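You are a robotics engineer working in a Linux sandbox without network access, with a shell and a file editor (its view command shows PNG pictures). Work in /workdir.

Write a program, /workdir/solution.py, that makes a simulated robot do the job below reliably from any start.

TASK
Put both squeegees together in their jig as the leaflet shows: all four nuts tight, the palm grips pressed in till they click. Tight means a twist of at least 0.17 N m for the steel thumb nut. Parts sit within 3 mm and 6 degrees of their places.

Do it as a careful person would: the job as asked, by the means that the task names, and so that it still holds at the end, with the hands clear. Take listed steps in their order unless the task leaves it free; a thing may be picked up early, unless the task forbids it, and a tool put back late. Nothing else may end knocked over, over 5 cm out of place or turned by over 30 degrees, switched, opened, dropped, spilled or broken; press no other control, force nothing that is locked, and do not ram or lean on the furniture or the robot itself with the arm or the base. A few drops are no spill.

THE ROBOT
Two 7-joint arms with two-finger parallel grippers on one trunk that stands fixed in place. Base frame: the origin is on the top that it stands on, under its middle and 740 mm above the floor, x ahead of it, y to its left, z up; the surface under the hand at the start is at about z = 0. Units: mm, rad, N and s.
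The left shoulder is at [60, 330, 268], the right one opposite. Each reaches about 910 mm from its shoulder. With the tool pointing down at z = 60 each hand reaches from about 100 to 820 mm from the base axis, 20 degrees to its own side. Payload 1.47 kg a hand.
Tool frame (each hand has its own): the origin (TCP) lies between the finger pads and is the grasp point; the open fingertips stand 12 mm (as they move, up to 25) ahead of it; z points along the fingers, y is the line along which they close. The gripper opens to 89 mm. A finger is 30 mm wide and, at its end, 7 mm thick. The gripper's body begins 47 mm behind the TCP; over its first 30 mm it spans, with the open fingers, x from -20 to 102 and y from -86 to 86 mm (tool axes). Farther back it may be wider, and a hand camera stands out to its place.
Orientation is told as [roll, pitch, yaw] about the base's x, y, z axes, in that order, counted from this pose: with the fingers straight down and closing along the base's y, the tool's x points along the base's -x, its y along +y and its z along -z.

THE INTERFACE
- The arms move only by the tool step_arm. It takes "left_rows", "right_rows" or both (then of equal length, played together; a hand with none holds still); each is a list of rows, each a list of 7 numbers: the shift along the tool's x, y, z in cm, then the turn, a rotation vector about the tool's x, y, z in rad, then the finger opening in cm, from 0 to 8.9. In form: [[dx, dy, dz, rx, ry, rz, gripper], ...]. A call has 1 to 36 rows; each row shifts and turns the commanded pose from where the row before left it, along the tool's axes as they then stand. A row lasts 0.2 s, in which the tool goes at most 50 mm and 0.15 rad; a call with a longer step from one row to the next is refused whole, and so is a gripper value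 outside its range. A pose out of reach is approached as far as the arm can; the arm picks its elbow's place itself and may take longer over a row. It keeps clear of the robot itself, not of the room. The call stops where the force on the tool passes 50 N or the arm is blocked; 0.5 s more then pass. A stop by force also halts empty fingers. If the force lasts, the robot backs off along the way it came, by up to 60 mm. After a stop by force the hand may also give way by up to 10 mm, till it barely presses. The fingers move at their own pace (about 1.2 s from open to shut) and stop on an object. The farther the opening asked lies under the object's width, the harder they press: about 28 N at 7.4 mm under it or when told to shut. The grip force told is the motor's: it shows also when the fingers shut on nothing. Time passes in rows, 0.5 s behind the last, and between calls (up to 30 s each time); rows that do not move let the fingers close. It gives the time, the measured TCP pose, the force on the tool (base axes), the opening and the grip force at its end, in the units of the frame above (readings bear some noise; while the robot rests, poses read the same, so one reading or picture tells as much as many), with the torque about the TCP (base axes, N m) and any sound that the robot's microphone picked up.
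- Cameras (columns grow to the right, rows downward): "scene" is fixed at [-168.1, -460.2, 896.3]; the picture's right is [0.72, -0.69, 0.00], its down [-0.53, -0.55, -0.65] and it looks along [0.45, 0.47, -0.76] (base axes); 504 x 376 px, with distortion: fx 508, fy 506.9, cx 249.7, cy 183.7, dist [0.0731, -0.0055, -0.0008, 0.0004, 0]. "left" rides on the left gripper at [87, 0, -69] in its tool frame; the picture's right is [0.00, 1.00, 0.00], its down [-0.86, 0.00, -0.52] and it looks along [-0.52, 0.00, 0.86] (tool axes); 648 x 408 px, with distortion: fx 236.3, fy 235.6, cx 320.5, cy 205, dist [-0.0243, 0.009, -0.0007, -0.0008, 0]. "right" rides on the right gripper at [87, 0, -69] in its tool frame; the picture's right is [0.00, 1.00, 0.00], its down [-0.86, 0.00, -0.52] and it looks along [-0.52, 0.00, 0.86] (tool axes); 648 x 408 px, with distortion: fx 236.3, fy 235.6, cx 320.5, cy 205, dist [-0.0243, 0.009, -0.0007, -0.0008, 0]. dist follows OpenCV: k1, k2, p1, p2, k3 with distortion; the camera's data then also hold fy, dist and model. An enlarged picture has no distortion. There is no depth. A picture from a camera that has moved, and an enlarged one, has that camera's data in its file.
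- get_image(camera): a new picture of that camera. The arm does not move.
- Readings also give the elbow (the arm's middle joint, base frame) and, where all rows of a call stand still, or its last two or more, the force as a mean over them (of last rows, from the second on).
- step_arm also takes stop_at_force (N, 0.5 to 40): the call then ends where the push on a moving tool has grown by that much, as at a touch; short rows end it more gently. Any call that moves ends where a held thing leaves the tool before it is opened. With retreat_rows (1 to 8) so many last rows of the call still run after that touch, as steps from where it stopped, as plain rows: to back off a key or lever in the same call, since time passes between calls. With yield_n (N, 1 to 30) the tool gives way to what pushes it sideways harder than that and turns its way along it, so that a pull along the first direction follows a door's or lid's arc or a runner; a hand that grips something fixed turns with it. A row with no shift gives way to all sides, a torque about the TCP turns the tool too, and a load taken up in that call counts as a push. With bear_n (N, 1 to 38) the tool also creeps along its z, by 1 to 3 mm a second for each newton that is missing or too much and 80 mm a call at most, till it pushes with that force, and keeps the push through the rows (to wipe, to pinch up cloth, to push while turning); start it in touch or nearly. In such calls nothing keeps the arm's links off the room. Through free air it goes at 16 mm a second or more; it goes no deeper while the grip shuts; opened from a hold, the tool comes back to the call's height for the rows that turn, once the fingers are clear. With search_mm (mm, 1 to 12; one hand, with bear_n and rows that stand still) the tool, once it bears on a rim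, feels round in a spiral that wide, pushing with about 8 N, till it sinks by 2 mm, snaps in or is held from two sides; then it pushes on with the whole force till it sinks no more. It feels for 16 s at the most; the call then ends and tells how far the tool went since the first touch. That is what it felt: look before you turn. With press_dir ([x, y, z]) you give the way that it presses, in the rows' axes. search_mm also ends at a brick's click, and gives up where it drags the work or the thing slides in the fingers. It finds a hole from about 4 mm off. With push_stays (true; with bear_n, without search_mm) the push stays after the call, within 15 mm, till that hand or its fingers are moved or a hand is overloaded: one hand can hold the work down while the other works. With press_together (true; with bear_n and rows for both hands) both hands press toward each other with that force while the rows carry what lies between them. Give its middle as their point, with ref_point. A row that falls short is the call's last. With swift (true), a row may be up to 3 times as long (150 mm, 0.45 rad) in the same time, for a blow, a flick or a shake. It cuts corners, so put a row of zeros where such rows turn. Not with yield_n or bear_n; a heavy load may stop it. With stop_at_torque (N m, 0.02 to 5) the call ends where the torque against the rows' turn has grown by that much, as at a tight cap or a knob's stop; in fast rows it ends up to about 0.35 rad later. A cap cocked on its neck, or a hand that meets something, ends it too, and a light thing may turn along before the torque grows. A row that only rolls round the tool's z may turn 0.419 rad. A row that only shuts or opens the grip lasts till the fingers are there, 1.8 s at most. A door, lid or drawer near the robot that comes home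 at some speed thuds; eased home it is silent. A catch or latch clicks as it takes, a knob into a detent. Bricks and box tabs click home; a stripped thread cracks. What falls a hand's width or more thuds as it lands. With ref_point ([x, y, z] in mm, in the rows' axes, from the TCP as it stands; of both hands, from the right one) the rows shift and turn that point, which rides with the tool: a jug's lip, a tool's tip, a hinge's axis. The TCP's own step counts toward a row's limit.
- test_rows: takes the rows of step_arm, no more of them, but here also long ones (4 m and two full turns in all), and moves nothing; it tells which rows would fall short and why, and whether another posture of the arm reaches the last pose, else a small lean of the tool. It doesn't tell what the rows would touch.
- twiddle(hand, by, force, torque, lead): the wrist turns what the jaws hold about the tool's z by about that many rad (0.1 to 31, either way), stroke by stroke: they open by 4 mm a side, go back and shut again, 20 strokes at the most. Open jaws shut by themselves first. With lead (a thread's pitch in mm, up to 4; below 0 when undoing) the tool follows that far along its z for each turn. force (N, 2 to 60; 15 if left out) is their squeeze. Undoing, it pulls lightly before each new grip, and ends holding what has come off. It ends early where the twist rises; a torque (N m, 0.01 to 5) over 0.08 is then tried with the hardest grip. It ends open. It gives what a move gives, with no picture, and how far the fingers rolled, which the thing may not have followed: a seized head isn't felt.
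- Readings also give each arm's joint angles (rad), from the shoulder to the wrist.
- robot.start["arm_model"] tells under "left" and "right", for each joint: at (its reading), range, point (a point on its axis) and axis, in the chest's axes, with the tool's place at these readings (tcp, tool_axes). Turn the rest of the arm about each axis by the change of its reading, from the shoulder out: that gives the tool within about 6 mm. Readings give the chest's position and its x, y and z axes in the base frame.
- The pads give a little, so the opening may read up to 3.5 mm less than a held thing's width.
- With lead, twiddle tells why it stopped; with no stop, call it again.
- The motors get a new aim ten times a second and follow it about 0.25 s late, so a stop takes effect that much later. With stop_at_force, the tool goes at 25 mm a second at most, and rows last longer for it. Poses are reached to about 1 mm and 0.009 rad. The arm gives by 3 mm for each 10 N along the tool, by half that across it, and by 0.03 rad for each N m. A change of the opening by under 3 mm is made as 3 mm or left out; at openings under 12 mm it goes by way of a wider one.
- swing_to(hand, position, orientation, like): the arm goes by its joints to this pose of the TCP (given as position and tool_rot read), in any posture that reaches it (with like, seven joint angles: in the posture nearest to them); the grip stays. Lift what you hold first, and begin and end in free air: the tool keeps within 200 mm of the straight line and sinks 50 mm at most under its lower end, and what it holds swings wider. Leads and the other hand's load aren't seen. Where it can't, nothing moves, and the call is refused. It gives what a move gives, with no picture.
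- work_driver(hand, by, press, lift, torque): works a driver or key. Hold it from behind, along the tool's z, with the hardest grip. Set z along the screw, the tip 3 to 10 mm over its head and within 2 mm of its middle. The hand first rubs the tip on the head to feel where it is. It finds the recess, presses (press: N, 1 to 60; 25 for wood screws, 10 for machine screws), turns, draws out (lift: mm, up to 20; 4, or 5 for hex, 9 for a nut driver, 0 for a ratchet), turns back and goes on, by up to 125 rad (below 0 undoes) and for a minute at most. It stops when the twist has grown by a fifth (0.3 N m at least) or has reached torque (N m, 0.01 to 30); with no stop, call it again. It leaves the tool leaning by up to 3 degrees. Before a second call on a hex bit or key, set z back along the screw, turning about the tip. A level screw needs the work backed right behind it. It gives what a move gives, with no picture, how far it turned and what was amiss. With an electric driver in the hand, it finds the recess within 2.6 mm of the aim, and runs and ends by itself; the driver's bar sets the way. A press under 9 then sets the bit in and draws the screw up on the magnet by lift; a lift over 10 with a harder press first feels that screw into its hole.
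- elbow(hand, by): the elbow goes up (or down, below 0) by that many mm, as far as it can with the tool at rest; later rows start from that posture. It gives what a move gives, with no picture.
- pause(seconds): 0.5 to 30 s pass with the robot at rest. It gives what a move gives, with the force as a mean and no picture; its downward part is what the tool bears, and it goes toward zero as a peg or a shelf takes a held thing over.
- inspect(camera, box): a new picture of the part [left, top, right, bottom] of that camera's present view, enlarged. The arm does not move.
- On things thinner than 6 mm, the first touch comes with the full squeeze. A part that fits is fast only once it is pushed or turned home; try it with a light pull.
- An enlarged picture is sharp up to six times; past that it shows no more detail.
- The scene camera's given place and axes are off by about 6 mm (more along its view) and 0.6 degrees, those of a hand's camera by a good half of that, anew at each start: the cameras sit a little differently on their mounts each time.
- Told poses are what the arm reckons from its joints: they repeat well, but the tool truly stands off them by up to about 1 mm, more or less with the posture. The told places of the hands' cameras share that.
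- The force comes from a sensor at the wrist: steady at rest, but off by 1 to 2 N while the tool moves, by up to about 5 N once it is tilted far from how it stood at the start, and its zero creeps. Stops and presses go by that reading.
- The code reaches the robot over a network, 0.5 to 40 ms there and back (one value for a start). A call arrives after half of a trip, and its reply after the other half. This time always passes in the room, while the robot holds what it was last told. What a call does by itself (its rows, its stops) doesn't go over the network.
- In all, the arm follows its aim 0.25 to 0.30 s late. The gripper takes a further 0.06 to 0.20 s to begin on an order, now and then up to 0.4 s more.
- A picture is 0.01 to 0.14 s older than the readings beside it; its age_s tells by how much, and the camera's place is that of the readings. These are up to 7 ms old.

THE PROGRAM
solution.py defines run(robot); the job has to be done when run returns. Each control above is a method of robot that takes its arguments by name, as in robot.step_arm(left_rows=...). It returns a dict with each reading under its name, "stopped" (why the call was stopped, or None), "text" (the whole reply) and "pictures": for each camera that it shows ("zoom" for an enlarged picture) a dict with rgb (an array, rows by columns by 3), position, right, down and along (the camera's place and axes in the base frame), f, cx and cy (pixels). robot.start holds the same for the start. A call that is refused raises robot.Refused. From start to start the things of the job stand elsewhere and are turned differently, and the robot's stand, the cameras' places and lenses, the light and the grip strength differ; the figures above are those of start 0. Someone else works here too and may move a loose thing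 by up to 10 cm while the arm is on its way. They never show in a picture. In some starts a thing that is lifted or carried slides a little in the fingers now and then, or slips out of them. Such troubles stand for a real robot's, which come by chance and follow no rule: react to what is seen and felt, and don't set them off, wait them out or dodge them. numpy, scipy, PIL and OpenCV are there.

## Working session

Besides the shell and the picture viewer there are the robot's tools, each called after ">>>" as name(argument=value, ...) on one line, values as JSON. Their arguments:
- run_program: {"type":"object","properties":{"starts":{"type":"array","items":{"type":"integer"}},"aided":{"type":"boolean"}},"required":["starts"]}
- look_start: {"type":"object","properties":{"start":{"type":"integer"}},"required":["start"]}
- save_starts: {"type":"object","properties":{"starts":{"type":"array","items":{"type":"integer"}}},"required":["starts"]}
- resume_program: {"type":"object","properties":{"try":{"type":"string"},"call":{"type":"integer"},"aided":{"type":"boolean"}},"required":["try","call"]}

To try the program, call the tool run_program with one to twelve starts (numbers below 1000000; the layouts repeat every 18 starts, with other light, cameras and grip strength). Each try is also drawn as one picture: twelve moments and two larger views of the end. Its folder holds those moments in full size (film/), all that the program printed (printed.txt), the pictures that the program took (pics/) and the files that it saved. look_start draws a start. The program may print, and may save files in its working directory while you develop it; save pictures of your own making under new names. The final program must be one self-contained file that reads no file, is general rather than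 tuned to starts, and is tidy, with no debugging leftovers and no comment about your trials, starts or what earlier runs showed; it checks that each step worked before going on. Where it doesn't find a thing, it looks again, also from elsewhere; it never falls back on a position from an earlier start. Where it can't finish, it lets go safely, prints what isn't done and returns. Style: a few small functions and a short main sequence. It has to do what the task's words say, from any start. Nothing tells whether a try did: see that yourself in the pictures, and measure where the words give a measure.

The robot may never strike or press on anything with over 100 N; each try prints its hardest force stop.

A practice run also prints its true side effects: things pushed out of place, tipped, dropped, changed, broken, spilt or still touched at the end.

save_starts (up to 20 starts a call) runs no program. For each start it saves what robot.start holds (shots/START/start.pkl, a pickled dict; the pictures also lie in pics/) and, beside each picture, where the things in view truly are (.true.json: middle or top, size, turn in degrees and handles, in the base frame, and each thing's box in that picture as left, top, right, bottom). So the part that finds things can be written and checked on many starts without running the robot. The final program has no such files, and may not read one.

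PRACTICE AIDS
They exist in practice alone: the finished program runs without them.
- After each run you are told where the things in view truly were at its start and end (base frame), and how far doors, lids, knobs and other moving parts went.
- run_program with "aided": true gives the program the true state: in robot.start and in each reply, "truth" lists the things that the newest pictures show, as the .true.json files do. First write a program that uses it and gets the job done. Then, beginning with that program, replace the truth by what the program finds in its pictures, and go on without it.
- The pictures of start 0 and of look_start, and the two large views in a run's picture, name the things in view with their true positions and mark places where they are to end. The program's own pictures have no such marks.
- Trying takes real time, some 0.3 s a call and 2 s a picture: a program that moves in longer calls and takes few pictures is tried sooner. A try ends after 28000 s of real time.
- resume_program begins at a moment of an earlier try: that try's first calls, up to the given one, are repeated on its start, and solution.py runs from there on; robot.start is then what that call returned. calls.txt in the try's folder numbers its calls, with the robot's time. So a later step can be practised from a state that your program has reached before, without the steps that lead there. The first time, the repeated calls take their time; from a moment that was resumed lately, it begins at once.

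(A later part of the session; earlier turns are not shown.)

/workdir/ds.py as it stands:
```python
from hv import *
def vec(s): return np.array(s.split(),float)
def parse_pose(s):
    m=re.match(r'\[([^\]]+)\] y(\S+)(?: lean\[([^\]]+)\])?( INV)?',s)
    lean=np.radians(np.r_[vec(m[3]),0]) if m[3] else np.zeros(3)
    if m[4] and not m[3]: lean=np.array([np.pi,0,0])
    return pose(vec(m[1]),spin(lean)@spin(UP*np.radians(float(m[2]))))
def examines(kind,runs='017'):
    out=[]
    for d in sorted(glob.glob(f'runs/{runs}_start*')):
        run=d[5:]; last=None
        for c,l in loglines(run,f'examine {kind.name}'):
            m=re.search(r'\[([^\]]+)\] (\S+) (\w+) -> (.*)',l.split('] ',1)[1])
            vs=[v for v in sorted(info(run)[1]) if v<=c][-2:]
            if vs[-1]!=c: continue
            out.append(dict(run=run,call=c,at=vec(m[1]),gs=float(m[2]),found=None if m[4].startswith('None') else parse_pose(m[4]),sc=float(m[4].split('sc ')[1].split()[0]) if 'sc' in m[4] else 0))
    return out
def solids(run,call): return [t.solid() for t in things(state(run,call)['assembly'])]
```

```bash
cd /workdir && cat src/e_plan.py src/f_main.py
```

```text
# ---------------------------------------------------------------- choosing the arm and the grasp

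Hold = namedtuple("Hold", "cost tool slant")      # the tool in the thing's frame; the thing's slant when set aside
Place = namedtuple("Place", "cost frame tool seat")
Move = namedtuple("Move", "arm hold pick puts")
FINGER_ROOM = 14.0


def pads_at(point, width, yaw, pitch, along=None):
    """The tool's pose with the pads over the point, and their lowest corner at its height.
    along is the place across the pads that meets the thing."""
    tool, tip = tool_pose([0, 0, 0], yaw, pitch), tip_reach(width)
    along = np.clip(-25 * pitch, -9, 9) if along is None else along
    offset = carry(tool, [along, 0, tip - 4])
    offset[2] = carry(tool, [-15 * np.sign(pitch), 0, tip])[2]
    return shifted(tool, point - offset)


def nut_at_rest(slant):
    """The pose of a nut that touches the ground at this slant, with the middle of its head over the origin."""
    lowest = min(z * np.cos(slant) - radius * np.sin(slant) for radius, z in NUT_RIMS)
    return pose([-12 * np.sin(slant), 0, -lowest], spin([0, slant, 0]))


def nut_hold(slant, turn, yaw, pitch):
    """The best place on the pads for a nut that is taken at this slant, and set down with so much less of it."""
    width, found = NUT.hold[2], []
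    tip = tip_reach(width)
    for along in range(-12, 13, 3):
        tool = inv(nut_at_rest(slant)) @ pads_at([0, 0, 2.5], width, yaw, pitch, along)
        head = carry(inv(tool), np.linspace([0, 0, 6], [0, 0, NUT_HEIGHT], 13))
        on_pads = np.clip(np.minimum(15 - np.abs(head[:, 0]), tip - head[:, 2]) / 3, 0, 1).mean()
        drop = max(0, -carry(nut_at_rest(slant - turn) @ tool, [[-15, 0, tip], [15, 0, tip]])[:, 2].min())
        found.append(Hold(12 * (1 - on_pads) + drop, tool, slant - turn))
    return min(found, key=lambda hold: hold.cost)


def holds(thing):
    """The ways to take hold of a thing. A nut that doesn't stand on its collar is to be turned towards that."""
    y, height, width = thing.kind.hold
    slant = slant_of(thing.frame)
    if thing.kind is not NUT:
        return [Hold(abs(x) / 20 + 10 * abs(pitch), pads_at([x, y, height], width, yaw, pitch), 0)
                for x in (0, -22, 22) for yaw in (0, np.pi) for pitch in (0, -0.35, 0.35)]
    if slant < 0.6:
        return [Hold(-10 * pitch, pads_at([0, 0, height + 6 * pitch], width, 0, pitch), 0) for pitch in (0, -0.3, -0.5)]
    found = []
    for low, yaw, turn in itertools.product((0, -0.17, -0.35, -0.52), (0, np.pi), (min(slant - 0.36, 1.2), 0)):
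        hold = nut_hold(slant, turn, yaw, low if yaw else low + turn)
        found.append(hold._replace(cost=hold.cost + 5 * low ** 2 + 5 * (low + turn) ** 2 + 30 * (turn == 0)))
    return found


def equals(kind, frame):
    """The poses that differ from this one only by a turn that the thing doesn't show."""
    count = 12 if kind is NUT and abs(frame[2, 2]) > 0.85 else 2 if kind.reversible else 1
    return [frame @ flat([0, 0, 0], 2 * np.pi * k / count) for k in range(count)]


def shelves(cell, kind, slant):
    """The places at which a small thing can be set aside at this slant, for a change of grasp."""
    if kind not in (NUT, PALM_GRIP):
        return []
    free = [at for at in cell.clearings
            if all(np.linalg.norm(guess.middle() - at) > 55 for guess in cell.guesses if guess.score > 0.7)]
    rest = nut_at_rest(slant) if kind is NUT else np.eye(4)
    return [(flat(at, k * np.pi / 6) @ rest, 0, None) for at in free for k in range(12)]


def ranked(cell, arm, kind, hold, places):
    """The places (a pose, a height above it, and a seat) at which the hand has room with this hold, the best first."""
    balls, found = hand_balls(kind.hold[2] + FINGER_ROOM), []
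    for frame, height, seat in places:
        tool = shifted(frame @ hold.tool, UP * height)
        cost = arm.effort(tool)
        over_table = carry(tool, balls[:, :3])[:, 2] - 1.1 * balls[:, 3]
        if cost < np.inf and over_table.min() > -1.5 and gap(balls, tool, cell.leaflet + cell.assembly) > 0.5:
            near = [guess for guess in cell.guesses if guess.score > 0.6
                    and np.linalg.norm(guess.middle() - tool[:3, 3]) < 250]
            cost += 0.5 * max(0, 10 - gap(balls, tool, near)) + 0.7 * max(0, 5 - gap(balls, tool, cell.assembly))
            cost += 8 * sum((np.abs(pose_change(bad, tool)) < np.repeat([8, 0.15], 3)).all() for bad in cell.bad_grasps)
            found.append(Place(cost, frame, tool, seat))
    return sorted(found, key=lambda place: place.cost)


def best_move(cell, thing, choices):
    """The easiest move of the thing that an arm can make, or None. choices gives for each hold
    the places to which it may go."""
    options, sources = [], [(frame, 0, None) for frame in equals(thing.kind, thing.frame)]
    for arm, (hold, places) in itertools.product(cell.arms, choices):
        picks = ranked(cell, arm, thing.kind, hold, sources)
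        puts = ranked(cell, arm, thing.kind, hold, places) if picks else []
        for pick in picks[:3] if puts else []:
            options.append((hold.cost + pick.cost + puts[0].cost + 0.3 * (arm is not cell.busy), Move(arm, hold, pick, puts)))
    for _, move in sorted(options, key=lambda option: option[0]):
        if cell.way(move.arm, move.pick.tool) and any(cell.way(move.arm, put.tool) for put in move.puts[:6]):
            return move
    return None


def plan(cell, thing, seats):
    """A move that takes the thing to one of the seats, or else to a place where it lies handier."""
    kind, ways = thing.kind, holds(thing)
    direct = ways if kind is not NUT else ways[:1] if slant_of(thing.frame) < 0.6 else []
    places = [(frame, seat.entry, seat) for seat in seats for frame in equals(kind, seat.frame())]
    move = (best_move(cell, thing, [(hold, places) for hold in direct])
            or best_move(cell, thing, [(hold, shelves(cell, kind, hold.slant)) for hold in ways]))
    if move is None:
        raise Trouble(f"no arm can take the {kind.name} to its place")
    return move


# ---------------------------------------------------------------- moving parts

TIGHT = 0.26    # N m, with a margin over what is asked


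class Seat:
    """Where a part belongs, in the frame of the thing that takes it. It first meets that thing at entry
    (mm above its place), and is surely caught by it below caught. finish makes it fast."""

    def __init__(self, kind, base, at, entry, caught, finish=None):
        self.kind, self.base, self.at = kind, base, at
        self.entry, self.caught, self.finish = entry, caught, finish
        self.part, self.done = None, False

    def frame(self):
        return self.base.frame @ pose(self.at)

    def has(self, thing, height, slant):
        """Whether the thing lies in this seat, no higher than height above its place and no more aslant."""
        off = min((pose_change(self.frame(), frame) for frame in equals(self.kind, thing.frame)),
                  key=lambda change: abs(change[5]))
        askew = self.kind is not NUT and abs(off[5]) > 0.07
        return np.linalg.norm(off[:2]) < 2.7 and -3 < off[2] < height and slant_of(thing.frame) < slant and not askew


def approach(cell, thing, move):
    """Brings the open fingers over the thing and takes a last look at where it lies. Returns the grasp."""
    arm, kind = move.arm, thing.kind
    cell.go(arm, shifted(move.pick.tool, UP * 45))
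    arm.grip(kind.hold[2] + FINGER_ROOM)
    view = arm.view(thing.corners(12))
    frame, score = fit(kind.shape, move.pick.frame, [view], 4, lying_play(0.3, 0.002), cell.solids())
    if score < kind.clear - 0.05:
        raise Trouble(f"the {kind.name} is no longer where it was")
    thing.frame = pose(frame[:3, 3], move.pick.frame[:3, :3]) if kind is NUT and abs(frame[2, 2]) > 0.85 else frame
    return thing.frame @ move.hold.tool


def pick(cell, arm, thing, grasp):
    """Takes hold of the thing and lifts it."""
    kind = thing.kind
    cell.bad_grasps.append(grasp)
    arm.home_in(shifted(grasp, UP * 40))
    if arm.lower_to(grasp[2, 3], step=3):
        if arm.tool[2, 3] > grasp[2, 3] + 3:
            raise Trouble(f"something is in the way of the fingers at the {kind.name}")
        arm.move(shifted(arm.aim, UP * 1.2))
    arm.grip(0)
    if not arm.holds(kind):
        arm.grip(min(89, max(arm.width, kind.hold[2]) + FINGER_ROOM))
        raise Trouble(f"the fingers missed the {kind.name}")
    cell.bad_grasps.pop()
    arm.load = Thing(kind, inv(arm.tool) @ thing.frame)
    arm.rise()


def set_down(cell, arm, thing, frame):
    """Puts the load down gently at this pose."""
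    put = frame @ inv(arm.load.frame)
    cell.go(arm, shifted(put, UP * 25))
    arm.lower_to(put[2, 3] - 20)
    arm.let_go(thing)
    arm.rise()


def sight_seat(cell, arm, seat, turn):
    """Looks past the load at its seat, from beside it, and corrects where both are thought to be."""
    base, views = seat.base, []
    over = raised(seat.frame() @ turn @ inv(arm.load.frame))
    for side in (-55, 55, -25, 25, 0):
        if len(views) < 2 and cell.visit(arm, raised(over @ pose([-25, side, 0]))):
            views.append(arm.view(np.vstack([base.corners(5), carry(arm.tool, arm.load.corners(8))])))
    others = [thing.solid() for thing in cell.assembly if thing is not base]
    frame, score = fit(base.kind.shape, base.frame, views, 4, lying_play(0.5, 0.001), others) if views else (None, 0)
    if score < base.kind.clear - 0.05:
        raise Trouble(f"the {base.kind.name} is not where it was")
    base.frame = frame


def insert(cell, arm, thing, seat, goal):
    """Lowers the load into its seat till that has caught it, and lets go."""
    turn, load = inv(seat.frame()) @ goal, arm.load
    for twist in (0, 0.008, -0.008):
        put = lambda: seat.frame() @ turn @ flat([0, 0, 0], twist) @ inv(load.frame)
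        sight_seat(cell, arm, seat, turn)
        cell.go(arm, shifted(put(), UP * (seat.entry + 20)))
        arm.view(carry(arm.tool, load.corners(8)))
        arm.home_in(shifted(put(), UP * (seat.entry + 8)))
        arm.lower_to(put()[2, 3] - 3)
        if arm.tool[2, 3] > put()[2, 3] + seat.caught - 1:
            arm.press(10, 1, search_mm=4)
        if arm.tool[2, 3] < put()[2, 3] + seat.caught:
            arm.move(shifted(arm.aim, UP * 0.5))
            return arm.let_go(thing)
        arm.rise()
    raise Trouble(f"the {seat.kind.name} does not go into its place")


def push(cell, arm, seat, point, force):
    """Bears on a point of the part's top with shut fingers. Tells whether the part is down in its seat then."""
    arm.rise()
    arm.grip(0)
    tool = tool_pose(carry(seat.frame(), [*point, seat.kind.size[2] + tip_reach(0)]), arm.yaw())
    cell.go(arm, shifted(tool, UP * (seat.entry + 12)))
    if arm.lower_to(tool[2, 3] - 3):
        arm.press(force, 2)
    height = arm.tool[2, 3] - tool[2, 3]
    arm.rise()
    return abs(height) < 2.5


def push_down(cell, arm, seat):
    """Pushes a rubber or a strip down its studs."""
    return any(push(cell, arm, seat, (x, STUD_Y - seat.at[1]), 10) for x in (0, -18, 18))


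def press_till_click(cell, arm, seat):
    """Presses a palm grip in, till there has been a click for it as well as for those before it."""
    fitted = sum(part.kind is PALM_GRIP for part in cell.assembly)
    return any(push(cell, arm, seat, (x, 0), 38) and sum(arm.clicks for arm in cell.arms) > fitted for x in (0, -12, 12))


def tighten(cell, arm, seat):
    """Screws the nut down, with the hand upright over the stud, till the twist has twice risen to TIGHT."""
    arm.home_in(pads_at(seat.part.frame[:3, 3] + UP * NUT.hold[1], NUT.hold[2], arm.yaw(), 0))
    stops = 0
    for _ in range(9):
        stopped = arm.twist(3 if stops else 31, TIGHT)
        stops = stops + 1 if "rose to the torque" in stopped else 0
        if stops == 2 or "hold nothing" in stopped:
            break
    return stops == 2


def seen_in_place(cell, seat):
    """Whether the pictures show the seat's part in its place. If so, its pose is taken from them."""
    kind, place = seat.kind, seat.frame()
    views = cell.look(Thing(kind, place), 12)
    frame, score = fit(kind.shape, place, views, 4, lying_play(3, 0.03), cell.solids()) if views else (place, 0)
    seen = Thing(kind, levelled(kind, frame), score)
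    if score < 0.5 or not seat.has(seen, 2.7, 0.04):
        return False
    seat.part = seen
    return True


def hover(cell, thing):
    """Brings open fingers over a part that lies in its seat already."""
    tools = [tool_pose(thing.middle() + UP * 55, lean_and_yaw(thing.frame)[1] + turn) for turn in (0, np.pi)]
    for arm, tool in sorted(itertools.product(cell.arms, tools), key=lambda way: way[0].effort(way[1])):
        if cell.visit(arm, tool):
            return arm.grip(thing.kind.hold[2] + FINGER_ROOM)
    raise Trouble(f"no arm reaches the {thing.kind.name}")


def fetch(cell, thing, seats):
    """Moves the thing into one of the seats, or sets it aside for a better grasp. Returns the seat, if any."""
    move = plan(cell, thing, seats)
    arm, grasp = move.arm, approach(cell, thing, move)
    pick(cell, arm, thing, grasp)
    put = next((put for put in move.puts if cell.way(arm, put.tool)), None)
    if put is None:
        cell.bad_grasps.append(grasp)
        raise Trouble(f"the {arm.side} arm finds no way with the {thing.kind.name}")
    if put.seat:
        insert(cell, arm, thing, put.seat, put.frame)
    else:
        set_down(cell, arm, thing, put.frame)
    return put.seat


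def bring(cell, thing, seats):
    """Takes the thing a step further: into a seat, where it is made fast, or to a handier place."""
    seat = next((seat for seat in seats if seat.finish and seat.has(thing, seat.caught + 0.5, 0.1)), None)
    if seat:
        hover(cell, thing)
    seat = seat or fetch(cell, thing, seats)
    if seat:
        arm, seat.part = cell.busy, thing
        fast = seat.finish is None or seat.finish(cell, arm, seat)
        arm.rise()
        seat.done = fast and seen_in_place(cell, seat)
        if not seat.done:
            raise Trouble(f"the {seat.kind.name} is not fast in its place")
        cell.assembly.append(seat.part)


def recover(cell, thing):
    """After a mishap: puts the thing back if it is still held, or else notes where it left the hand."""
    arm, kind = cell.busy, thing.kind
    held = arm.load and arm.holds(kind)
    if held:
        try:
            arm.rise()
            set_down(cell, arm, thing, thing.frame)
        except Trouble as trouble:
            print(f"{trouble}: leaving it here")
    if arm.load:
        if arm.holds(kind):
            arm.lower_to(0, step=3)
        arm.let_go(thing)
        thing.frame = at_height(levelled(kind, thing.frame), 10)
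    arm.rise()
    if held:
        cell.follow_jig()


def fill(cell, *seats):
    """Puts a part into each of these seats, which are all of one kind."""
    kind = seats[0].kind
    for _ in range(5 + 4 * len(seats)):
        thing, count = cell.find(kind), len(cell.assembly)
        try:
            bring(cell, thing, [seat for seat in seats if not seat.done])
        except Trouble as trouble:
            print(f"{trouble}: trying again")
            recover(cell, thing)
        if all(seat.done for seat in seats):
            return
        if len(cell.assembly) == count:
            cell.guesses.append(Thing(kind, thing.frame, max(thing.score, 0.99)))
    raise Trouble(f"the {kind.name} could not be fitted")


# ---------------------------------------------------------------- the job

def assemble(cell):
    cell.get_ready()
    jig = cell.find(JIG)
    cell.assembly.append(jig)
    pockets = {size: Seat(HOLDERS[size], jig, (0, POCKET_Y[size], JIG_TOP), 5, 3.5) for size in ("long", "short")}
    for pocket in pockets.values():
        fill(cell, pocket)
    holders = {size: pocket.part for size, pocket in pockets.items()}
    for size, holder in holders.items():
        fill(cell, Seat(RUBBERS[size], holder, (0, STUD_Y - 9, LIP), 27, 22, push_down))
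    for size, holder in holders.items():
        fill(cell, Seat(STRIPS[size], holder, (0, STUD_Y, LIP + 9), 18, 13, push_down))
    fill(cell, *[Seat(NUT, holder, (x, STUD_Y, LIP + 17), 10, 8.7, tighten)
                 for size, holder in holders.items() for x in stud_xs(LENGTHS[size])])
    for arm in cell.arms:
        arm.clicks = 0
    fill(cell, *[Seat(PALM_GRIP, holder, (0, SOCKET_Y, BLOCK), 4, 3.3, press_till_click) for holder in holders.values()])


def not_done(cell):
    """The parts that are not in their places yet."""
    wanted = [*HOLDERS.values(), *RUBBERS.values(), *STRIPS.values(), *[NUT] * 4, *[PALM_GRIP] * 2]
    for part in cell.assembly[1:]:
        wanted.remove(part.kind)
    return ", ".join(kind.name for kind in wanted)


def run(robot):
    cell = Cell(robot)
    try:
        assemble(cell)
        print("Both squeegees are put together.")
    except Trouble as trouble:
        print(f"Stopped, since {trouble}. Not fitted: {not_done(cell)}.")
    try:
        cell.use(None)
    except Trouble as trouble:
        print(f"Not back at rest, since {trouble}.")
```

```bash
cd /workdir && cat t_log.py t_opt.py && cat m1.py m4.py
```

```text
import pickle, time, traceback
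np.set_printoptions(precision=1,suppress=True,linewidth=200)
LOG=[None]; SPY=[None]; CELL_=[None]; SEATS=[]; RESUME=None; SAVE_ALL=False
def log(*a):
    if LOG[0] is None: LOG[0]=open('log.txt','w')
    print(f'[{SPY[0].n} {SPY[0].t:.0f}s]',*a,file=LOG[0],flush=True)
def show(T):
    l,y=lean_and_yaw(T[:3,:3]); return f"{T[:3,3]} y{np.degrees(y):.1f}"+(f" lean{np.degrees(l[:2])}" if np.abs(l).max()>0.003 else '')+(' INV' if T[2,2]<-0.9 else '')
def showtool(T): return show(T@pose(axes=FINGERS_DOWN))
def delta(T): return f"{T[:3,3]}r{np.degrees(turn_of(T))}"
def overlay(view,items):
    im=view.rgb[:,:,::-1].copy()
    for shape,frame in items:
        p,t,w=shape.seen_from(carry(inv(frame),view.camera[:3,3])); p=carry(frame,p)
        ok=np.ones(len(p),bool) if any(s is shape for s,_ in view.screens) else view.shows(p)
        for u,v in view.project(p[ok]): cv2.circle(im,(int(u*16),int(v*16)),12,(0,0,255),-1,cv2.LINE_AA,4)
    return im
def save(views,items,name):
    if views: cv2.imwrite(f'o{SPY[0].n:04d}_{name.replace(" ","_")}.jpg',np.hstack([overlay(v,items)[:400,:640] for v in views[:2]]))
class Spy:
    def __init__(s,robot): s.r=robot; s.start=robot.start; s.Refused=robot.Refused; s.truth=[]; s.n=0; s.t=0; s.counts=defaultdict(int); s.real=defaultdict(float)
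    def __getattr__(s,name):
        def call(**k):
            s.n+=1; s.counts[name]+=1; t0=time.time(); r=getattr(s.r,name)(**k); s.real[name]+=time.time()-t0; s.t=r.get('t',s.t); s.last=r
            if r.get('pictures'): s.truth=r.get('truth',[])
            extra=' / '.join(l[:170] for l in r['text'].split('\n') if not l.startswith(('left_','right_','chest','t:','truth')) and 'joints allow' not in l)
            if name=='twiddle' or 'bear_n' in k or (r.get('stopped') and 'stop_at_force' not in k) or 'heard' in r['text'] or 'short' in r['text'] and name=='step_arm':
                log('     ~',name,{a:b for a,b in k.items() if 'rows' not in a and a not in('press_dir','hand','lead','torque')},'|',extra.replace('; the commanded pose is now the measured one','').replace('tool went since the first touch','went').replace('it sank and bears again, or is held from two sides','SANK').replace('the twist at the wrist rose to the torque asked for','TORQUE'))
            return r
        return call
def truth(thing):
    w=thing.kind.name.split(); T=[t for t in SPY[0].truth if all(x in t['name'] for x in w)]
    if not T: return ''
    t=min(T,key=lambda t:np.linalg.norm(thing.middle()-t['centre']))
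    return f"| true d{thing.middle()-t['centre']} y{t['yaw']} tilt{t['tilt']}"
def patch(owner,name):
    def deco(f):
        old=getattr(owner,name) if owner else globals()[name]; new=lambda *a,**k:f(old,*a,**k)
        setattr(owner,name,new) if owner else globals().__setitem__(name,new)
    return deco
LOOKS=[[]]; VIEWS={}
@patch(Arm,'view')
def _(old,arm,*a):
    v=old(arm,*a); LOOKS[0]=LOOKS[0][-1:]+[v]
    VIEWS[SPY[0].n]=dict(side=arm.side,tool=arm.tool,mount=arm.mount,width=arm.width,load=arm.load and (ALL.index(arm.load.kind),arm.load.frame)); pickle.dump(VIEWS,open('views.pkl','wb')); return v
@patch(None,'calibrate')
def _(old,shape,frame,views):
    e,f,s=old(shape,frame,views); log('calib',len(views),delta(e),show(f),round(s,2)); return e,f,s
@patch(Cell,'survey')
def _(old,cell):
    old(cell); log('survey',[show(l.frame) for l in cell.leaflet],'; '.join(f"{k.name[:8]} "+' '.join(f"{g.score:.2f}" for g in cell.likeliest(k)[:5 if k is NUT else 3 if k is PALM_GRIP else 2]) for k in KINDS))
@patch(Cell,'examine')
def _(old,cell,guess,others):
    t=old(cell,guess,others)
    log('examine',guess.kind.name,guess.middle().round(),round(guess.score,2),cell.busy.side,'->',t and f"{show(t.frame)} sc {t.score:.2f} {truth(t)}")
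    if t is None or SAVE_ALL or guess.score>0.985: save(LOOKS[0],[(t or guess).solid()],'examine')
    return t
@patch(None,'plan')
def _(old,cell,thing,seats):
    n=SPY[0].n; m=old(cell,thing,seats); log(' plan',m.arm.side,f'cost {m.hold.cost:.1f}+{m.pick.cost:.1f}+{m.puts[0].cost:.1f}','from',showtool(m.pick.tool),'to',showtool(m.puts[0].tool),'seat' if m.puts[0].seat else 'ASIDE','calls',SPY[0].n-n); return m
@patch(None,'approach')
def _(old,cell,thing,move):
    try: g=old(cell,thing,move)
    except Trouble: save(LOOKS[0][-1:],[thing.solid()],'pick'); log('  last look',round(LASTFIT[0],2)); raise
    log('  last look',delta(inv(move.pick.frame)@thing.frame),'sc',round(LASTFIT[0],2)); return g
@patch(None,'pick')
def _(old,cell,arm,thing,grasp):
    old(cell,arm,thing,grasp); log('  picked: w',arm.width,'hold off',delta(arm.load.frame@inv(thing.frame)@grasp))
@patch(Arm,'watch_load')
def _(old,arm,view):
    f=arm.load.frame; old(arm,view); d=pose_change(f,arm.load.frame); odd=np.abs(d[:3]).max()>1.5 or np.abs(d[3:]).max()>0.015 or arm.load.score<0.55
    if odd or np.abs(d[:3]).max()>0.45: log('   in hand',d[:3],np.degrees(d[3:]),round(arm.load.score,2),'SLID' if odd else '')
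    if odd or SAVE_ALL: save([view],[(arm.load.kind.shape,arm.tool@arm.load.frame)],'held')
@patch(None,'sight_seat')
def _(old,cell,arm,seat,turn):
    f=seat.base.frame; CUR[0]=(seat,turn)
    try: old(cell,arm,seat,turn)
    except Trouble: log('  sight failed',round(LASTFIT[0],2)); save(LOOKS[0],[seat.base.solid()],'sight'); raise
    log('  sight',delta(inv(f)@seat.base.frame),'sc',round(LASTFIT[0],2),'load sc',round(arm.load.score,2))
    if SAVE_ALL: save(LOOKS[0],[seat.base.solid()],'sight')
LASTFIT=[0,None]; CUR=[None]
@patch(None,'fit')
def _(old,*a,**k):
    r=old(*a,**k); LASTFIT[:]=r[::-1]; return r
def rel(arm):
    if arm.load and CUR[0] and CUR[0][0].kind is arm.load.kind: return 'part vs seat '+delta(inv(CUR[0][0].frame()@CUR[0][1])@arm.tool@arm.load.frame)
    return f'z {arm.tool[2,3]:.1f}'
@patch(Arm,'lower_to')
def _(old,arm,height,**k):
    t=old(arm,height,**k)
    if t or arm.load: log('   lowered',t,f'over goal {arm.tool[2,3]-height:.1f}',rel(arm))
    return t
@patch(Arm,'press')
def _(old,arm,*a,**k):
    z=arm.tool[2,3]; t=old(arm,*a,**k); log('   pressed',f'dz {arm.tool[2,3]-z:.1f}',rel(arm)); return t
@patch(Arm,'twist')
def _(old,arm,*a,**k):
    p=arm.tool[:3,3]; t=old(arm,*a,**k); log('   twisted',arm.tool[:3,3]-p,arm.tool[:3,3]); return t
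@patch(None,'push')
def _(old,cell,arm,seat,point,force):
    ok=old(cell,arm,seat,point,force); log('   push',ok,'clicks',[a.clicks for a in cell.arms]); return ok
@patch(None,'seen_in_place')
def _(old,cell,seat):
    ok=old(cell,seat); p=Thing(seat.kind,LASTFIT[1],LASTFIT[0]); log('  check',ok,delta(inv(seat.frame())@p.frame),f'sc {p.score:.2f}',truth(p))
    if not ok or SAVE_ALL: save(LOOKS[0],[p.solid()],'check')
    return ok
@patch(None,'recover')
def _(old,cell,thing):
    log('TROUBLE',traceback.format_exc().strip().split('\n')[-1].split('Trouble: ')[-1],'at',showtool(cell.busy.tool)); old(cell,thing)
ALL=KINDS+[LEAFLET]
pack=lambda things:[(ALL.index(t.kind),t.frame,t.score) for t in things]
unpack=lambda rows:[Thing(ALL[k],f,s) for k,f,s in rows]
@patch(Cell,'find')
def _(old,cell,kind):
    if RESUME and kind is JIG and cell.assembly: return cell.assembly.pop(0)
    pickle.dump(dict(guesses=pack(cell.guesses),leaflet=pack(cell.leaflet),assembly=pack(cell.assembly),surveys=cell.surveys,busy=cell.arms.index(cell.busy),clearings=cell.clearings,
        arms=[{k:getattr(a,k) for k in('aim','opening','mount')} for a in cell.arms],done=[s.done and cell.assembly.index(s.part) for s in SEATS]),open(f'state{SPY[0].n:04d}.pkl','wb'))
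    log('FIND',kind.name); return old(cell,kind)
@patch(Seat,'__init__')
def _(old,seat,*a,**k):
    old(seat,*a,**k); SEATS.append(seat)
    if RESUME and len(SEATS)<=len(STATE['done']) and STATE['done'][len(SEATS)-1]: seat.part=STATE['things'][STATE['done'][len(SEATS)-1]]; seat.done=True
    if RESUME and len(SEATS)==1: CELL_[0].assembly=list(STATE['things'])
@patch(None,'fill')
def _(old,cell,*seats):
    if not all(s.done for s in seats): old(cell,*seats)
@patch(Cell,'get_ready')
def _(old,cell):
    CELL_[0]=cell
    if not RESUME: return old(cell)
    STATE['things']=unpack(STATE['assembly']); cell.assembly=list(STATE['things']); cell.guesses=unpack(STATE['guesses']); cell.leaflet=unpack(STATE['leaflet']); cell.surveys=STATE['surveys']; cell.busy=cell.arms[STATE['busy']]; cell.clearings=STATE['clearings']
    for a,d in zip(cell.arms,STATE['arms']): a.__dict__.update(d)
STATE={}
@patch(None,'run')
def _(old,robot):
    t0=time.time(); spy=SPY[0]=Spy(robot)
    if RESUME:
        folder=f'/workdir/runs/{RESUME[0]}'; STATE.update(pickle.load(open(f'{folder}/state{RESUME[1]:04d}.pkl','rb'))); spy.n=RESUME[1]
        spy.start={**pickle.load(open(f'{folder}/first.pkl','rb')),**{k:v for k,v in robot.start.items() if k not in('pictures','truth')}}
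    pickle.dump(dict(spy.start),open('first.pkl','wb'))
    try: old(spy)
    finally: log('END',dict(spy.counts),{k:round(v) for k,v in spy.real.items()},f'real {time.time()-t0:.0f}s cpu {time.process_time():.0f}')
SAVE_ALL=True
from ds import *
import time
BINS=8
def edge_maps(view,scale):
    tones=cv2.GaussianBlur(view.tones,(0,0),max(0.1,0.3/scale))
    tones=cv2.resize(np.log(tones),None,fx=scale,fy=scale,interpolation=cv2.INTER_AREA)
    grey=tones.mean(2,keepdims=True); tones=np.dstack([grey,(tones-grey)*2/np.sqrt(3)])
    gy,gx=np.gradient(tones,axis=(0,1))
    a,b,c=(gx*gx).sum(2),(gx*gy).sum(2),(gy*gy).sum(2)
    angle=0.5*np.arctan2(2*b,a-c); strength=2*np.sqrt(a+c)
    rows,cols=np.indices(strength.shape,np.float32); n=np.dstack([np.cos(angle),np.sin(angle)]); at=np.dstack([cols,rows])
    crest=(strength>=view.sample(strength,at+n))&(strength>=view.sample(strength,at-n))
    side=np.maximum(view.sample(strength,at+2*n),view.sample(strength,at-2*n))
    clear=crest*strength**2/(strength**2+(FLOOR+2*np.percentile(strength,25))**2)
    maps=[clear*np.cos(angle-k*np.pi/BINS)**POW for k in range(BINS)]+[clear]
    return [(cv2.dilate(m,np.ones((3,3)))*.5+cv2.dilate(m,cv2.getStructuringElement(cv2.MORPH_ELLIPSE,(5,5)))*WIDE+m*(0.5-WIDE)).astype(np.float32) for m in maps]
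FLOOR,POW,WIDE,BAND,NEG,KN,PPM=0.03,8,0.3,2.5,0.6,0.5,2.0
def nut_look():
    s=nut_shape()
    for a in np.arange(12)*np.pi/6:
        o=np.array([np.cos(a),np.sin(a),0]); s.line(o*11.5+UP*7,o*11.5+UP*17,o,o,weight=KN,pitch=2)
    return s
def template(shape,frame,view,scale,centre):
    eye=carry(inv(frame),view.camera[:3,3])
    p,t,w=shape.seen_from(eye); ray=unit(p-eye); across=unit(np.cross(t,ray))
    band=np.vstack([p+BAND*across,p-BAND*across]); band=band[~shape.hides(band+60*unit(band-eye),eye,BAND-1)]
    px=view.project(carry(frame,np.vstack([p,band,p+t]))); n=len(p)
    d=px[-n:]-px[:n]; k=np.rint((np.arctan2(d[:,1],d[:,0])+np.pi/2)/np.pi*BINS).astype(int)%BINS
    off=np.rint((px[:-n]-view.project(centre))*scale).astype(int)
    return off,np.r_[k,[BINS]*len(band)].astype(int),np.r_[w/w.sum(),np.full(len(band),-NEG/max(1,len(band)))]
def sweep(kind,shape,turns,views,middle,doubt,heights):
    ticks=np.arange(-doubt,doubt+.1,0.75)
    grid=np.stack(np.meshgrid(middle[0]+ticks,middle[1]+ticks,heights),-1).reshape(len(ticks),-1,3)
    centre=grid.mean((0,1)); frames=[pose(centre,a)@pose(-UP*kind.size[2]/2) for a in turns]
    total=np.zeros((len(frames),*grid.shape[:2]),np.float32)
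    for view in views:
        scale=min(1,PPM*np.linalg.norm(centre-view.camera[:3,3])/view.f); maps=edge_maps(view,scale)
        px=((view.project(grid)+0.5)*scale-0.5).astype(np.float32); H,W=maps[0].shape; pad=int(np.linalg.norm(kind.size)*PPM)
        maps=[np.pad(m,pad) for m in maps]
        for i,frame in enumerate(frames):
            S=np.zeros((H,W),np.float32)
            for (dx,dy),k,w in zip(*template(shape,frame,view,scale,centre)): S+=np.float32(w)*maps[k][pad+dy:pad+dy+H,pad+dx:pad+dx+W]
            total[i]+=cv2.remap(S,px,None,cv2.INTER_LINEAR)/len(views)
    flat_=total.reshape(len(frames),-1); best=flat_.argmax(1); G=grid.reshape(-1,3)
    return sorted([(shifted(f,G[b]-centre),float(s[b])) for f,b,s in zip(frames,best,flat_)],key=lambda r:-r[1])
TURNS=[spin(UP*k*np.pi/12)@spin([0,s,0]) for s in NUT_SLANTS for k in range(24 if np.sin(s)>0.1 else 1)]
def one(e):
    vs=views_at(e['run'],e['call']); R=sweep(NUT,nut_look(),TURNS,vs,e['at'],24,np.arange(6,32,1.25))
    f,s=R[0]; other=next(s2 for f2,s2 in R if f2[:3,2]@f[:3,2]<0.8)
    g,sc=fit(NUT.shape,f,vs,1.5,lying_play(3,0.1))
    return f,s,other,g,sc,vs
if __name__=='__main__':
    E=examines(NUT); print(len(E))
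    for e in E:
        t0=time.time(); f,s,other,g,sc,vs=one(e)
        d='' if e['found'] is None else f"d{NUT.middle(g)-NUT.middle(e['found'])} a{np.degrees(np.arccos(min(1,g[:3,2]@e['found'][:3,2]))):.0f} old {e['sc']}"
        print(e['run'][-3:],e['call'],f"{s:.2f} next {other:.2f} fit {sc:.2f} slant {np.degrees(slant_of(g)):.0f} z {NUT.middle(g)[2]:.1f}",d,flush=True)
    print(time.time()-t0)
from ds import *
import time,sys
BINS=8
def edge_maps(view,scale):
    tones=cv2.resize(np.log(view.tones),None,fx=scale,fy=scale,interpolation=cv2.INTER_AREA)
    grey=tones.mean(2,keepdims=True); tones=np.dstack([grey,(tones-grey)*2/np.sqrt(3)])
    gy,gx=np.gradient(tones,axis=(0,1))
    a,b,c=(gx*gx).sum(2),(gx*gy).sum(2),(gy*gy).sum(2)
    angle=0.5*np.arctan2(2*b,a-c); strength=2*np.sqrt(a+c)
    at=np.indices(strength.shape)[::-1].transpose(1,2,0); n=np.dstack([np.cos(angle),np.sin(angle)])
    crest=strength>=np.maximum(view.sample(strength,at+n),view.sample(strength,at-n))
    clear=crest*strength**2/(strength**2+(0.03+2*np.percentile(strength,25))**2)
    maps=[clear*np.cos(angle-k*np.pi/BINS)**8 for k in range(BINS)]+[clear]
    return [sum(w*cv2.dilate(m,cv2.getStructuringElement(cv2.MORPH_ELLIPSE,(s,s))) for s,w in ((1,.2),(3,.5),(5,.3))).astype(np.float32) for m in maps]
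NEG=0.6
def template(shape,frame,view,grain):
    eye=carry(inv(frame),view.camera[:3,3])
    p,t,w=shape.seen_from(eye); across=unit(np.cross(t,p-eye)); B=5*grain
    band=np.vstack([p+B*across,p-B*across]); band=band[~shape.hides(band+60*unit(band-eye),eye,B*0.6)]
    px=view.project(carry(frame,np.vstack([p,band,p+t]))); n=len(p)
    d=px[-n:]-px[:n]; k=np.rint((np.arctan2(d[:,1],d[:,0])+np.pi/2)/np.pi*BINS).astype(int)%BINS
    return px[:-n],np.r_[k,[BINS]*len(band)].astype(int),np.r_[w/w.sum(),np.full(len(band),-NEG/max(1,len(band)))]
def sweep(kind,shape,turns,views,middle,doubt,grain):
    ticks=[np.arange(-d,d+.1,s*grain) for d,s in zip(doubt,(1.5,1.5,2.5))]
    grid=middle+np.stack(np.meshgrid(*ticks),-1).reshape(len(ticks[1]),-1,3)
    frames=[pose(middle,a)@pose(-UP*kind.size[2]/2) for a in turns]
    total=np.zeros((len(frames),*grid.shape[:2]),np.float32)
    for view in views:
        scale=min(1,np.linalg.norm(middle-view.camera[:3,3])/view.f/grain); maps=edge_maps(view,scale)
        px=(view.project(grid)+0.5)*scale-0.5; low=np.floor(px.min((0,1))).astype(int); W,H=np.ceil(px.max((0,1))).astype(int)-low+1
        pad=int(np.linalg.norm(kind.size)/grain)+max(W,H); maps=np.pad(maps,((0,0),(pad,pad),(pad,pad))); px=(px-low).astype(np.float32)
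        for i,frame in enumerate(frames):
            S=np.zeros((H,W),np.float32); pts,ks,ws=template(shape,frame,view,grain)
            for (x,y),k,w in zip((np.rint((pts-view.project(middle))*scale).astype(int)+low+pad).tolist(),ks.tolist(),ws.tolist()): S+=w*maps[k,y:y+H,x:x+W]
            total[i]+=cv2.remap(S,px,None,cv2.INTER_LINEAR)/len(views)
    flat_=total.reshape(len(frames),-1); best=flat_.argmax(1); G=grid.reshape(-1,3)
    return sorted([Thing(kind,shifted(f,G[b]-middle),float(s[b])) for f,b,s in zip(frames,best,flat_)],key=lambda r:-r.score)
def grip_shape(w=0.25):
    s=Shape().box((-40,-13,0),(40,13,16),rounding=1.2,pitch=2)
    for x in (np.arange(10)-4.5)*7.4:
        for e in(-1.4,1.4): s.line((x+e,-10,16.3),(x+e,10,16.3),UP,UP,weight=w,pitch=4)
    return s
TR={('181',593):(261,-83,16,66),('181',641):(183,630,13,166),('185',659):(261,-369,16,93),('185',707):(183,88,13,169),('187',701):(203,-311,16,101),('187',778):(203,-311,16,101),('187',902):(150,113,14,120),('194',812):(250,-245,16,90),('194',884):(130,188,8,149),('196',649):(250,55,16,90),('196',691):(243,461,16,113),('185',826):(457,-120,48,90),('185',837):(457,-120,48,90)}
if __name__=='__main__':
    G=grip_shape(); P=PALM_GRIP.shape
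    TURNS=[spin(UP*k*np.pi/30)@spin([0,p,0]) for k in range(30) for p in (0,-.15,.15)]
    for e in examines(PALM_GRIP):
        t0=time.time(); vs=views_at(e['run'],e['call']); out=[]
        R=sweep(PALM_GRIP,P,TURNS,vs,np.array([*e['at'][:2],max(16,e['at'][2])]),(24,24,10),1.0); a=R[0]
        T2=[a.frame[:3,:3]@spin([r,p,y]) for y in(-.05,-.025,0,.025,.05) for p in(-.1,-.05,0,.05,.1) for r in(-.2,-.1,0,.1,.2)]
        R2=sweep(PALM_GRIP,G,T2,vs,a.middle(),(4,4,6),0.5); b=R2[0]
        F=[fit(G,r.frame,vs,1.5,lying_play(3,0.1)) for r in R2[:3]]; f,sc=max(F,key=lambda x:x[1])
        old=fit(G,e['found'],vs,1.5,lying_play(3,0.1))[1] if e['found'] is not None else 0
        print(e['run'][-3:],e['call'],f"{a.score:.2f} {b.score:.2f} fit {sc:.2f} (old {old:.2f})",PALM_GRIP.middle(f).round(1),show(f).split(' yaw')[1],TR.get((e['run'][-3:],e['call'])),f'{time.time()-t0:.1f}s',flush=True)
```

```bash
cd /workdir && cat dev.py hv.py ds.py; ls runs | tail -40
```

```text
import pickle,glob
for f in ('a_geom','b_vision','b_models','b_search','c_arm','d_cell','e_plan','f_main'): exec(open(f'/workdir/src/{f}.py').read())
np.set_printoptions(precision=2,suppress=True,linewidth=170)
def mkview(e,err=np.eye(4)):
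    tool=camera_frame(e['pic'])@inv(e['mount'])
    return View(e['pic'],e['tool']@e['mount']@err,[(finger_shape(e['width']),tool)])
def overlay(view,items,scale=1):
    im=cv2.resize(view.rgb[:,:,::-1].copy(),None,fx=scale,fy=scale,interpolation=cv2.INTER_CUBIC)
    for shape,frame in items:
        p,t,w=shape.seen_from(carry(inv(frame),view.camera[:3,3])); p=carry(frame,p); ok=view.shows(p)
        for u,v in (view.project(p[ok])+0.5)*scale-0.5: cv2.circle(im,(int(u*16),int(v*16)),12,(0,0,255),-1,cv2.LINE_AA,4)
    return im
def montage(ims,cols,name='v/m1.png'):
    H=max(i.shape[0] for i in ims); W=max(i.shape[1] for i in ims); M=np.zeros(((len(ims)+cols-1)//cols*H,cols*W,3),np.uint8)
    for k,i in enumerate(ims): M[k//cols*H:k//cols*H+i.shape[0],k%cols*W:k%cols*W+i.shape[1]]=i
    cv2.imwrite(name,M)
def true_frame(t):
    return flat([*t['centre'][:2],t['foot_top_z'][0]],np.radians(t['yaw']))
def show(T):
    l,y=lean_and_yaw(T[:3,:3]); return f"{T[:3,3]} yaw {np.degrees(y):.2f} lean {np.degrees(l[:2])}"
def calibrate_dev(shape,frame,views,verbose=False):
    err=np.eye(4)
    own=[fit(shape,frame,[v],reach=12,play=(6,0.01))[0] for v in views]
    from scipy.optimize import least_squares
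    corners=np.array(list(itertools.product(*shape.boxes[0].T)))
    def res(x):
        E=pose(x[:3],spin(x[3:6])); T=nudged(frame,np.r_[x[6:8],0,0,0,x[8]])
        return np.r_[np.concatenate([(carry(v.told@E@inv(v.camera)@o,corners)-carry(T,corners)).ravel() for v,o in zip(views,own)]),x[3:6]*200]
    x=least_squares(res,np.zeros(9),loss='soft_l1',x_scale=[1,1,1,.01,.01,.01,1,1,.01]).x
    err=pose(x[:3],spin(x[3:6])); frame=nudged(frame,np.r_[x[6:8],0,0,0,x[8]])
    if verbose: print('  coarse',x[:3],np.degrees(x[3:6]))
    for width in (2,1.5,1,0.7,0.5,0.4,0.3,0.3):
        for v in views: v.camera=v.told@err
        points,slopes,weights,strength,owner=gather(shape,frame,views,2*width+1,())
        offset,clear=crests(strength,2*width+1,width)
        cams=np.array([v.camera for v in views])[owner]; across=slopes[:,:3]
        Jc=-np.hstack([np.einsum('ni,nij->nj',a,cams[:,:3,:3]) for a in(across,np.cross(points-cams[:,:3,3],across))])
        J=np.hstack([Jc,slopes]); trust=weights*clear/(1+(offset/width)**2)**2
        K=np.diag(np.array([4,4,4,.005,.005,.005,30,30,0.003,.00002,.00002,1])**-2.)*4
        step=np.linalg.solve((J.T*trust)@J+K,J.T@(trust*offset)-K@np.r_[err[:3,3],turn_of(err),np.zeros(6)])
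        err=err@pose(step[:3],spin(step[3:6])); frame=nudged(frame,step[6:])
    for v in views: v.camera=v.told@err
    return err,frame
def load(s,run='007'): return pickle.load(open(f'runs/{run}_start{s}/data.pkl','rb'))
def calibs(D,verbose=False):
    out={}
    for side in('left','right'):
        es=[e for e in D['data'] if e['side']==side and e['tag'].startswith('calib')]
        t=[t for t in D['truth'] if t['name']==es[0]['tag'][6:]][0]
        shape=plate_shape(t['size'][0],48,9,9); views=[mkview(e) for e in es]
        err,frame=calibrate_dev(shape,true_frame(t),views,verbose); out[side]=err
        if verbose:
            print(side,err[:3,3],np.degrees(turn_of(err)),'part',show(frame),t['centre'])
            for v in views:
                T,sc=fit(shape,frame,[v],reach=1,play=(3,0.02)); d=inv(frame)@T; print('     ',d[:3,3],np.degrees(turn_of(d)),round(sc,2))
    return out

def kind_for(name):
    size='long' if 'long' in name or 'green' in name else 'short'
    for key,K in (('holder',HOLDERS),('strip',STRIPS),('rubber',RUBBERS)):
        if key in name: return K[size]
    return {'squeegee jig':JIG,'steel thumb nut':NUT,'palm grip':PALM_GRIP}.get(name)
from dev import *
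import json,os,re
ALL=KINDS+[LEAFLET]
def zooms(run):
    calls=[int(l.split()[0]) for l in open(f'runs/{run}/calls.txt') if l.split()[-1]=='inspect']
    files=sorted(glob.glob(f'runs/{run}/pics/*zoom.json'),key=lambda f:int(os.path.basename(f).split('_')[0]))
    return dict(zip(calls[::-1],files[::-1]))
def state(run,call):
    fs=sorted(glob.glob(f'runs/{run}/state*.pkl')); f=([f for f in fs if int(f[-8:-4])<=call] or fs)[-1]
    return pickle.load(open(f,'rb'))
_c={}
def info(run):
    if run not in _c: _c[run]=zooms(run),pickle.load(open(f'runs/{run}/views.pkl','rb'))
    return _c[run]
def view_at(run,c):
    Z,V=info(run); p=json.load(open(Z[c])); p['rgb']=cv2.imread(Z[c][:-4]+'png')[:,:,::-1].copy(); a=V[c]
    v=View(p,a['tool']@a['mount'],[(finger_shape(a['width']),a['tool'])]); v.side=a['side']; v.call=c; v.tool=a['tool']
    if a['load']: v.load=Thing(ALL[a['load'][0]],a['tool']@a['load'][1]); v.screens.append(v.load.solid())
    return v
def views_at(run,call,n=2,after=0):
    return [view_at(run,c) for c in sorted(c for c in info(run)[1] if after<c<=call)[-n:]]
def things(rows): return [Thing(ALL[k],f,s) for k,f,s in rows]
def loglines(run,word): return [(int(l[1:].split()[0]),l.rstrip()) for l in open(f'runs/{run}/log.txt') if word in l]
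def survey_views(run,k):
    L=[c for c,_ in loglines(run,'] survey')]; vs=views_at(run,L[k],8)
    return [v for v in vs if v.tool[2,3]>300 and v.rgb.shape[1]>0]
def bgr(v): return v.rgb[:,:,::-1].copy()
from hv import *
def vec(s): return np.array(s.split(),float)
def parse_pose(s):
    m=re.match(r'\[([^\]]+)\] y(\S+)(?: lean\[([^\]]+)\])?( INV)?',s)
    lean=np.radians(np.r_[vec(m[3]),0]) if m[3] else np.zeros(3)
    if m[4] and not m[3]: lean=np.array([np.pi,0,0])
    return pose(vec(m[1]),spin(lean)@spin(UP*np.radians(float(m[2]))))
def examines(kind,runs='017'):
    out=[]
    for d in sorted(glob.glob(f'runs/{runs}_start*')):
        run=d[5:]; last=None
        for c,l in loglines(run,f'examine {kind.name}'):
            m=re.search(r'\[([^\]]+)\] (\S+) (\w+) -> (.*)',l.split('] ',1)[1])
            vs=[v for v in sorted(info(run)[1]) if v<=c][-2:]
            if vs[-1]!=c: continue
            out.append(dict(run=run,call=c,at=vec(m[1]),gs=float(m[2]),found=None if m[4].startswith('None') else parse_pose(m[4]),sc=float(m[4].split('sc ')[1].split()[0]) if 'sc' in m[4] else 0))
    return out
def solids(run,call): return [t.solid() for t in things(state(run,call)['assembly'])]
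002_start0
003_start0
004_start0
005_start0
006_start0
006_start2
007_start12
007_start13
007_start15
007_start17
007_start2
007_start8
008_start14
009_start14
010_start14
011_start14
012_start14
013_start14
014_start12
015_start12
015_start14
015_start17
015_start2
016_start17
017_start180
017_start181
017_start182
017_start183
017_start185
017_start187
017_start188
017_start192
017_start194
017_start195
017_start196
017_start197
018_start197
019_start197
```

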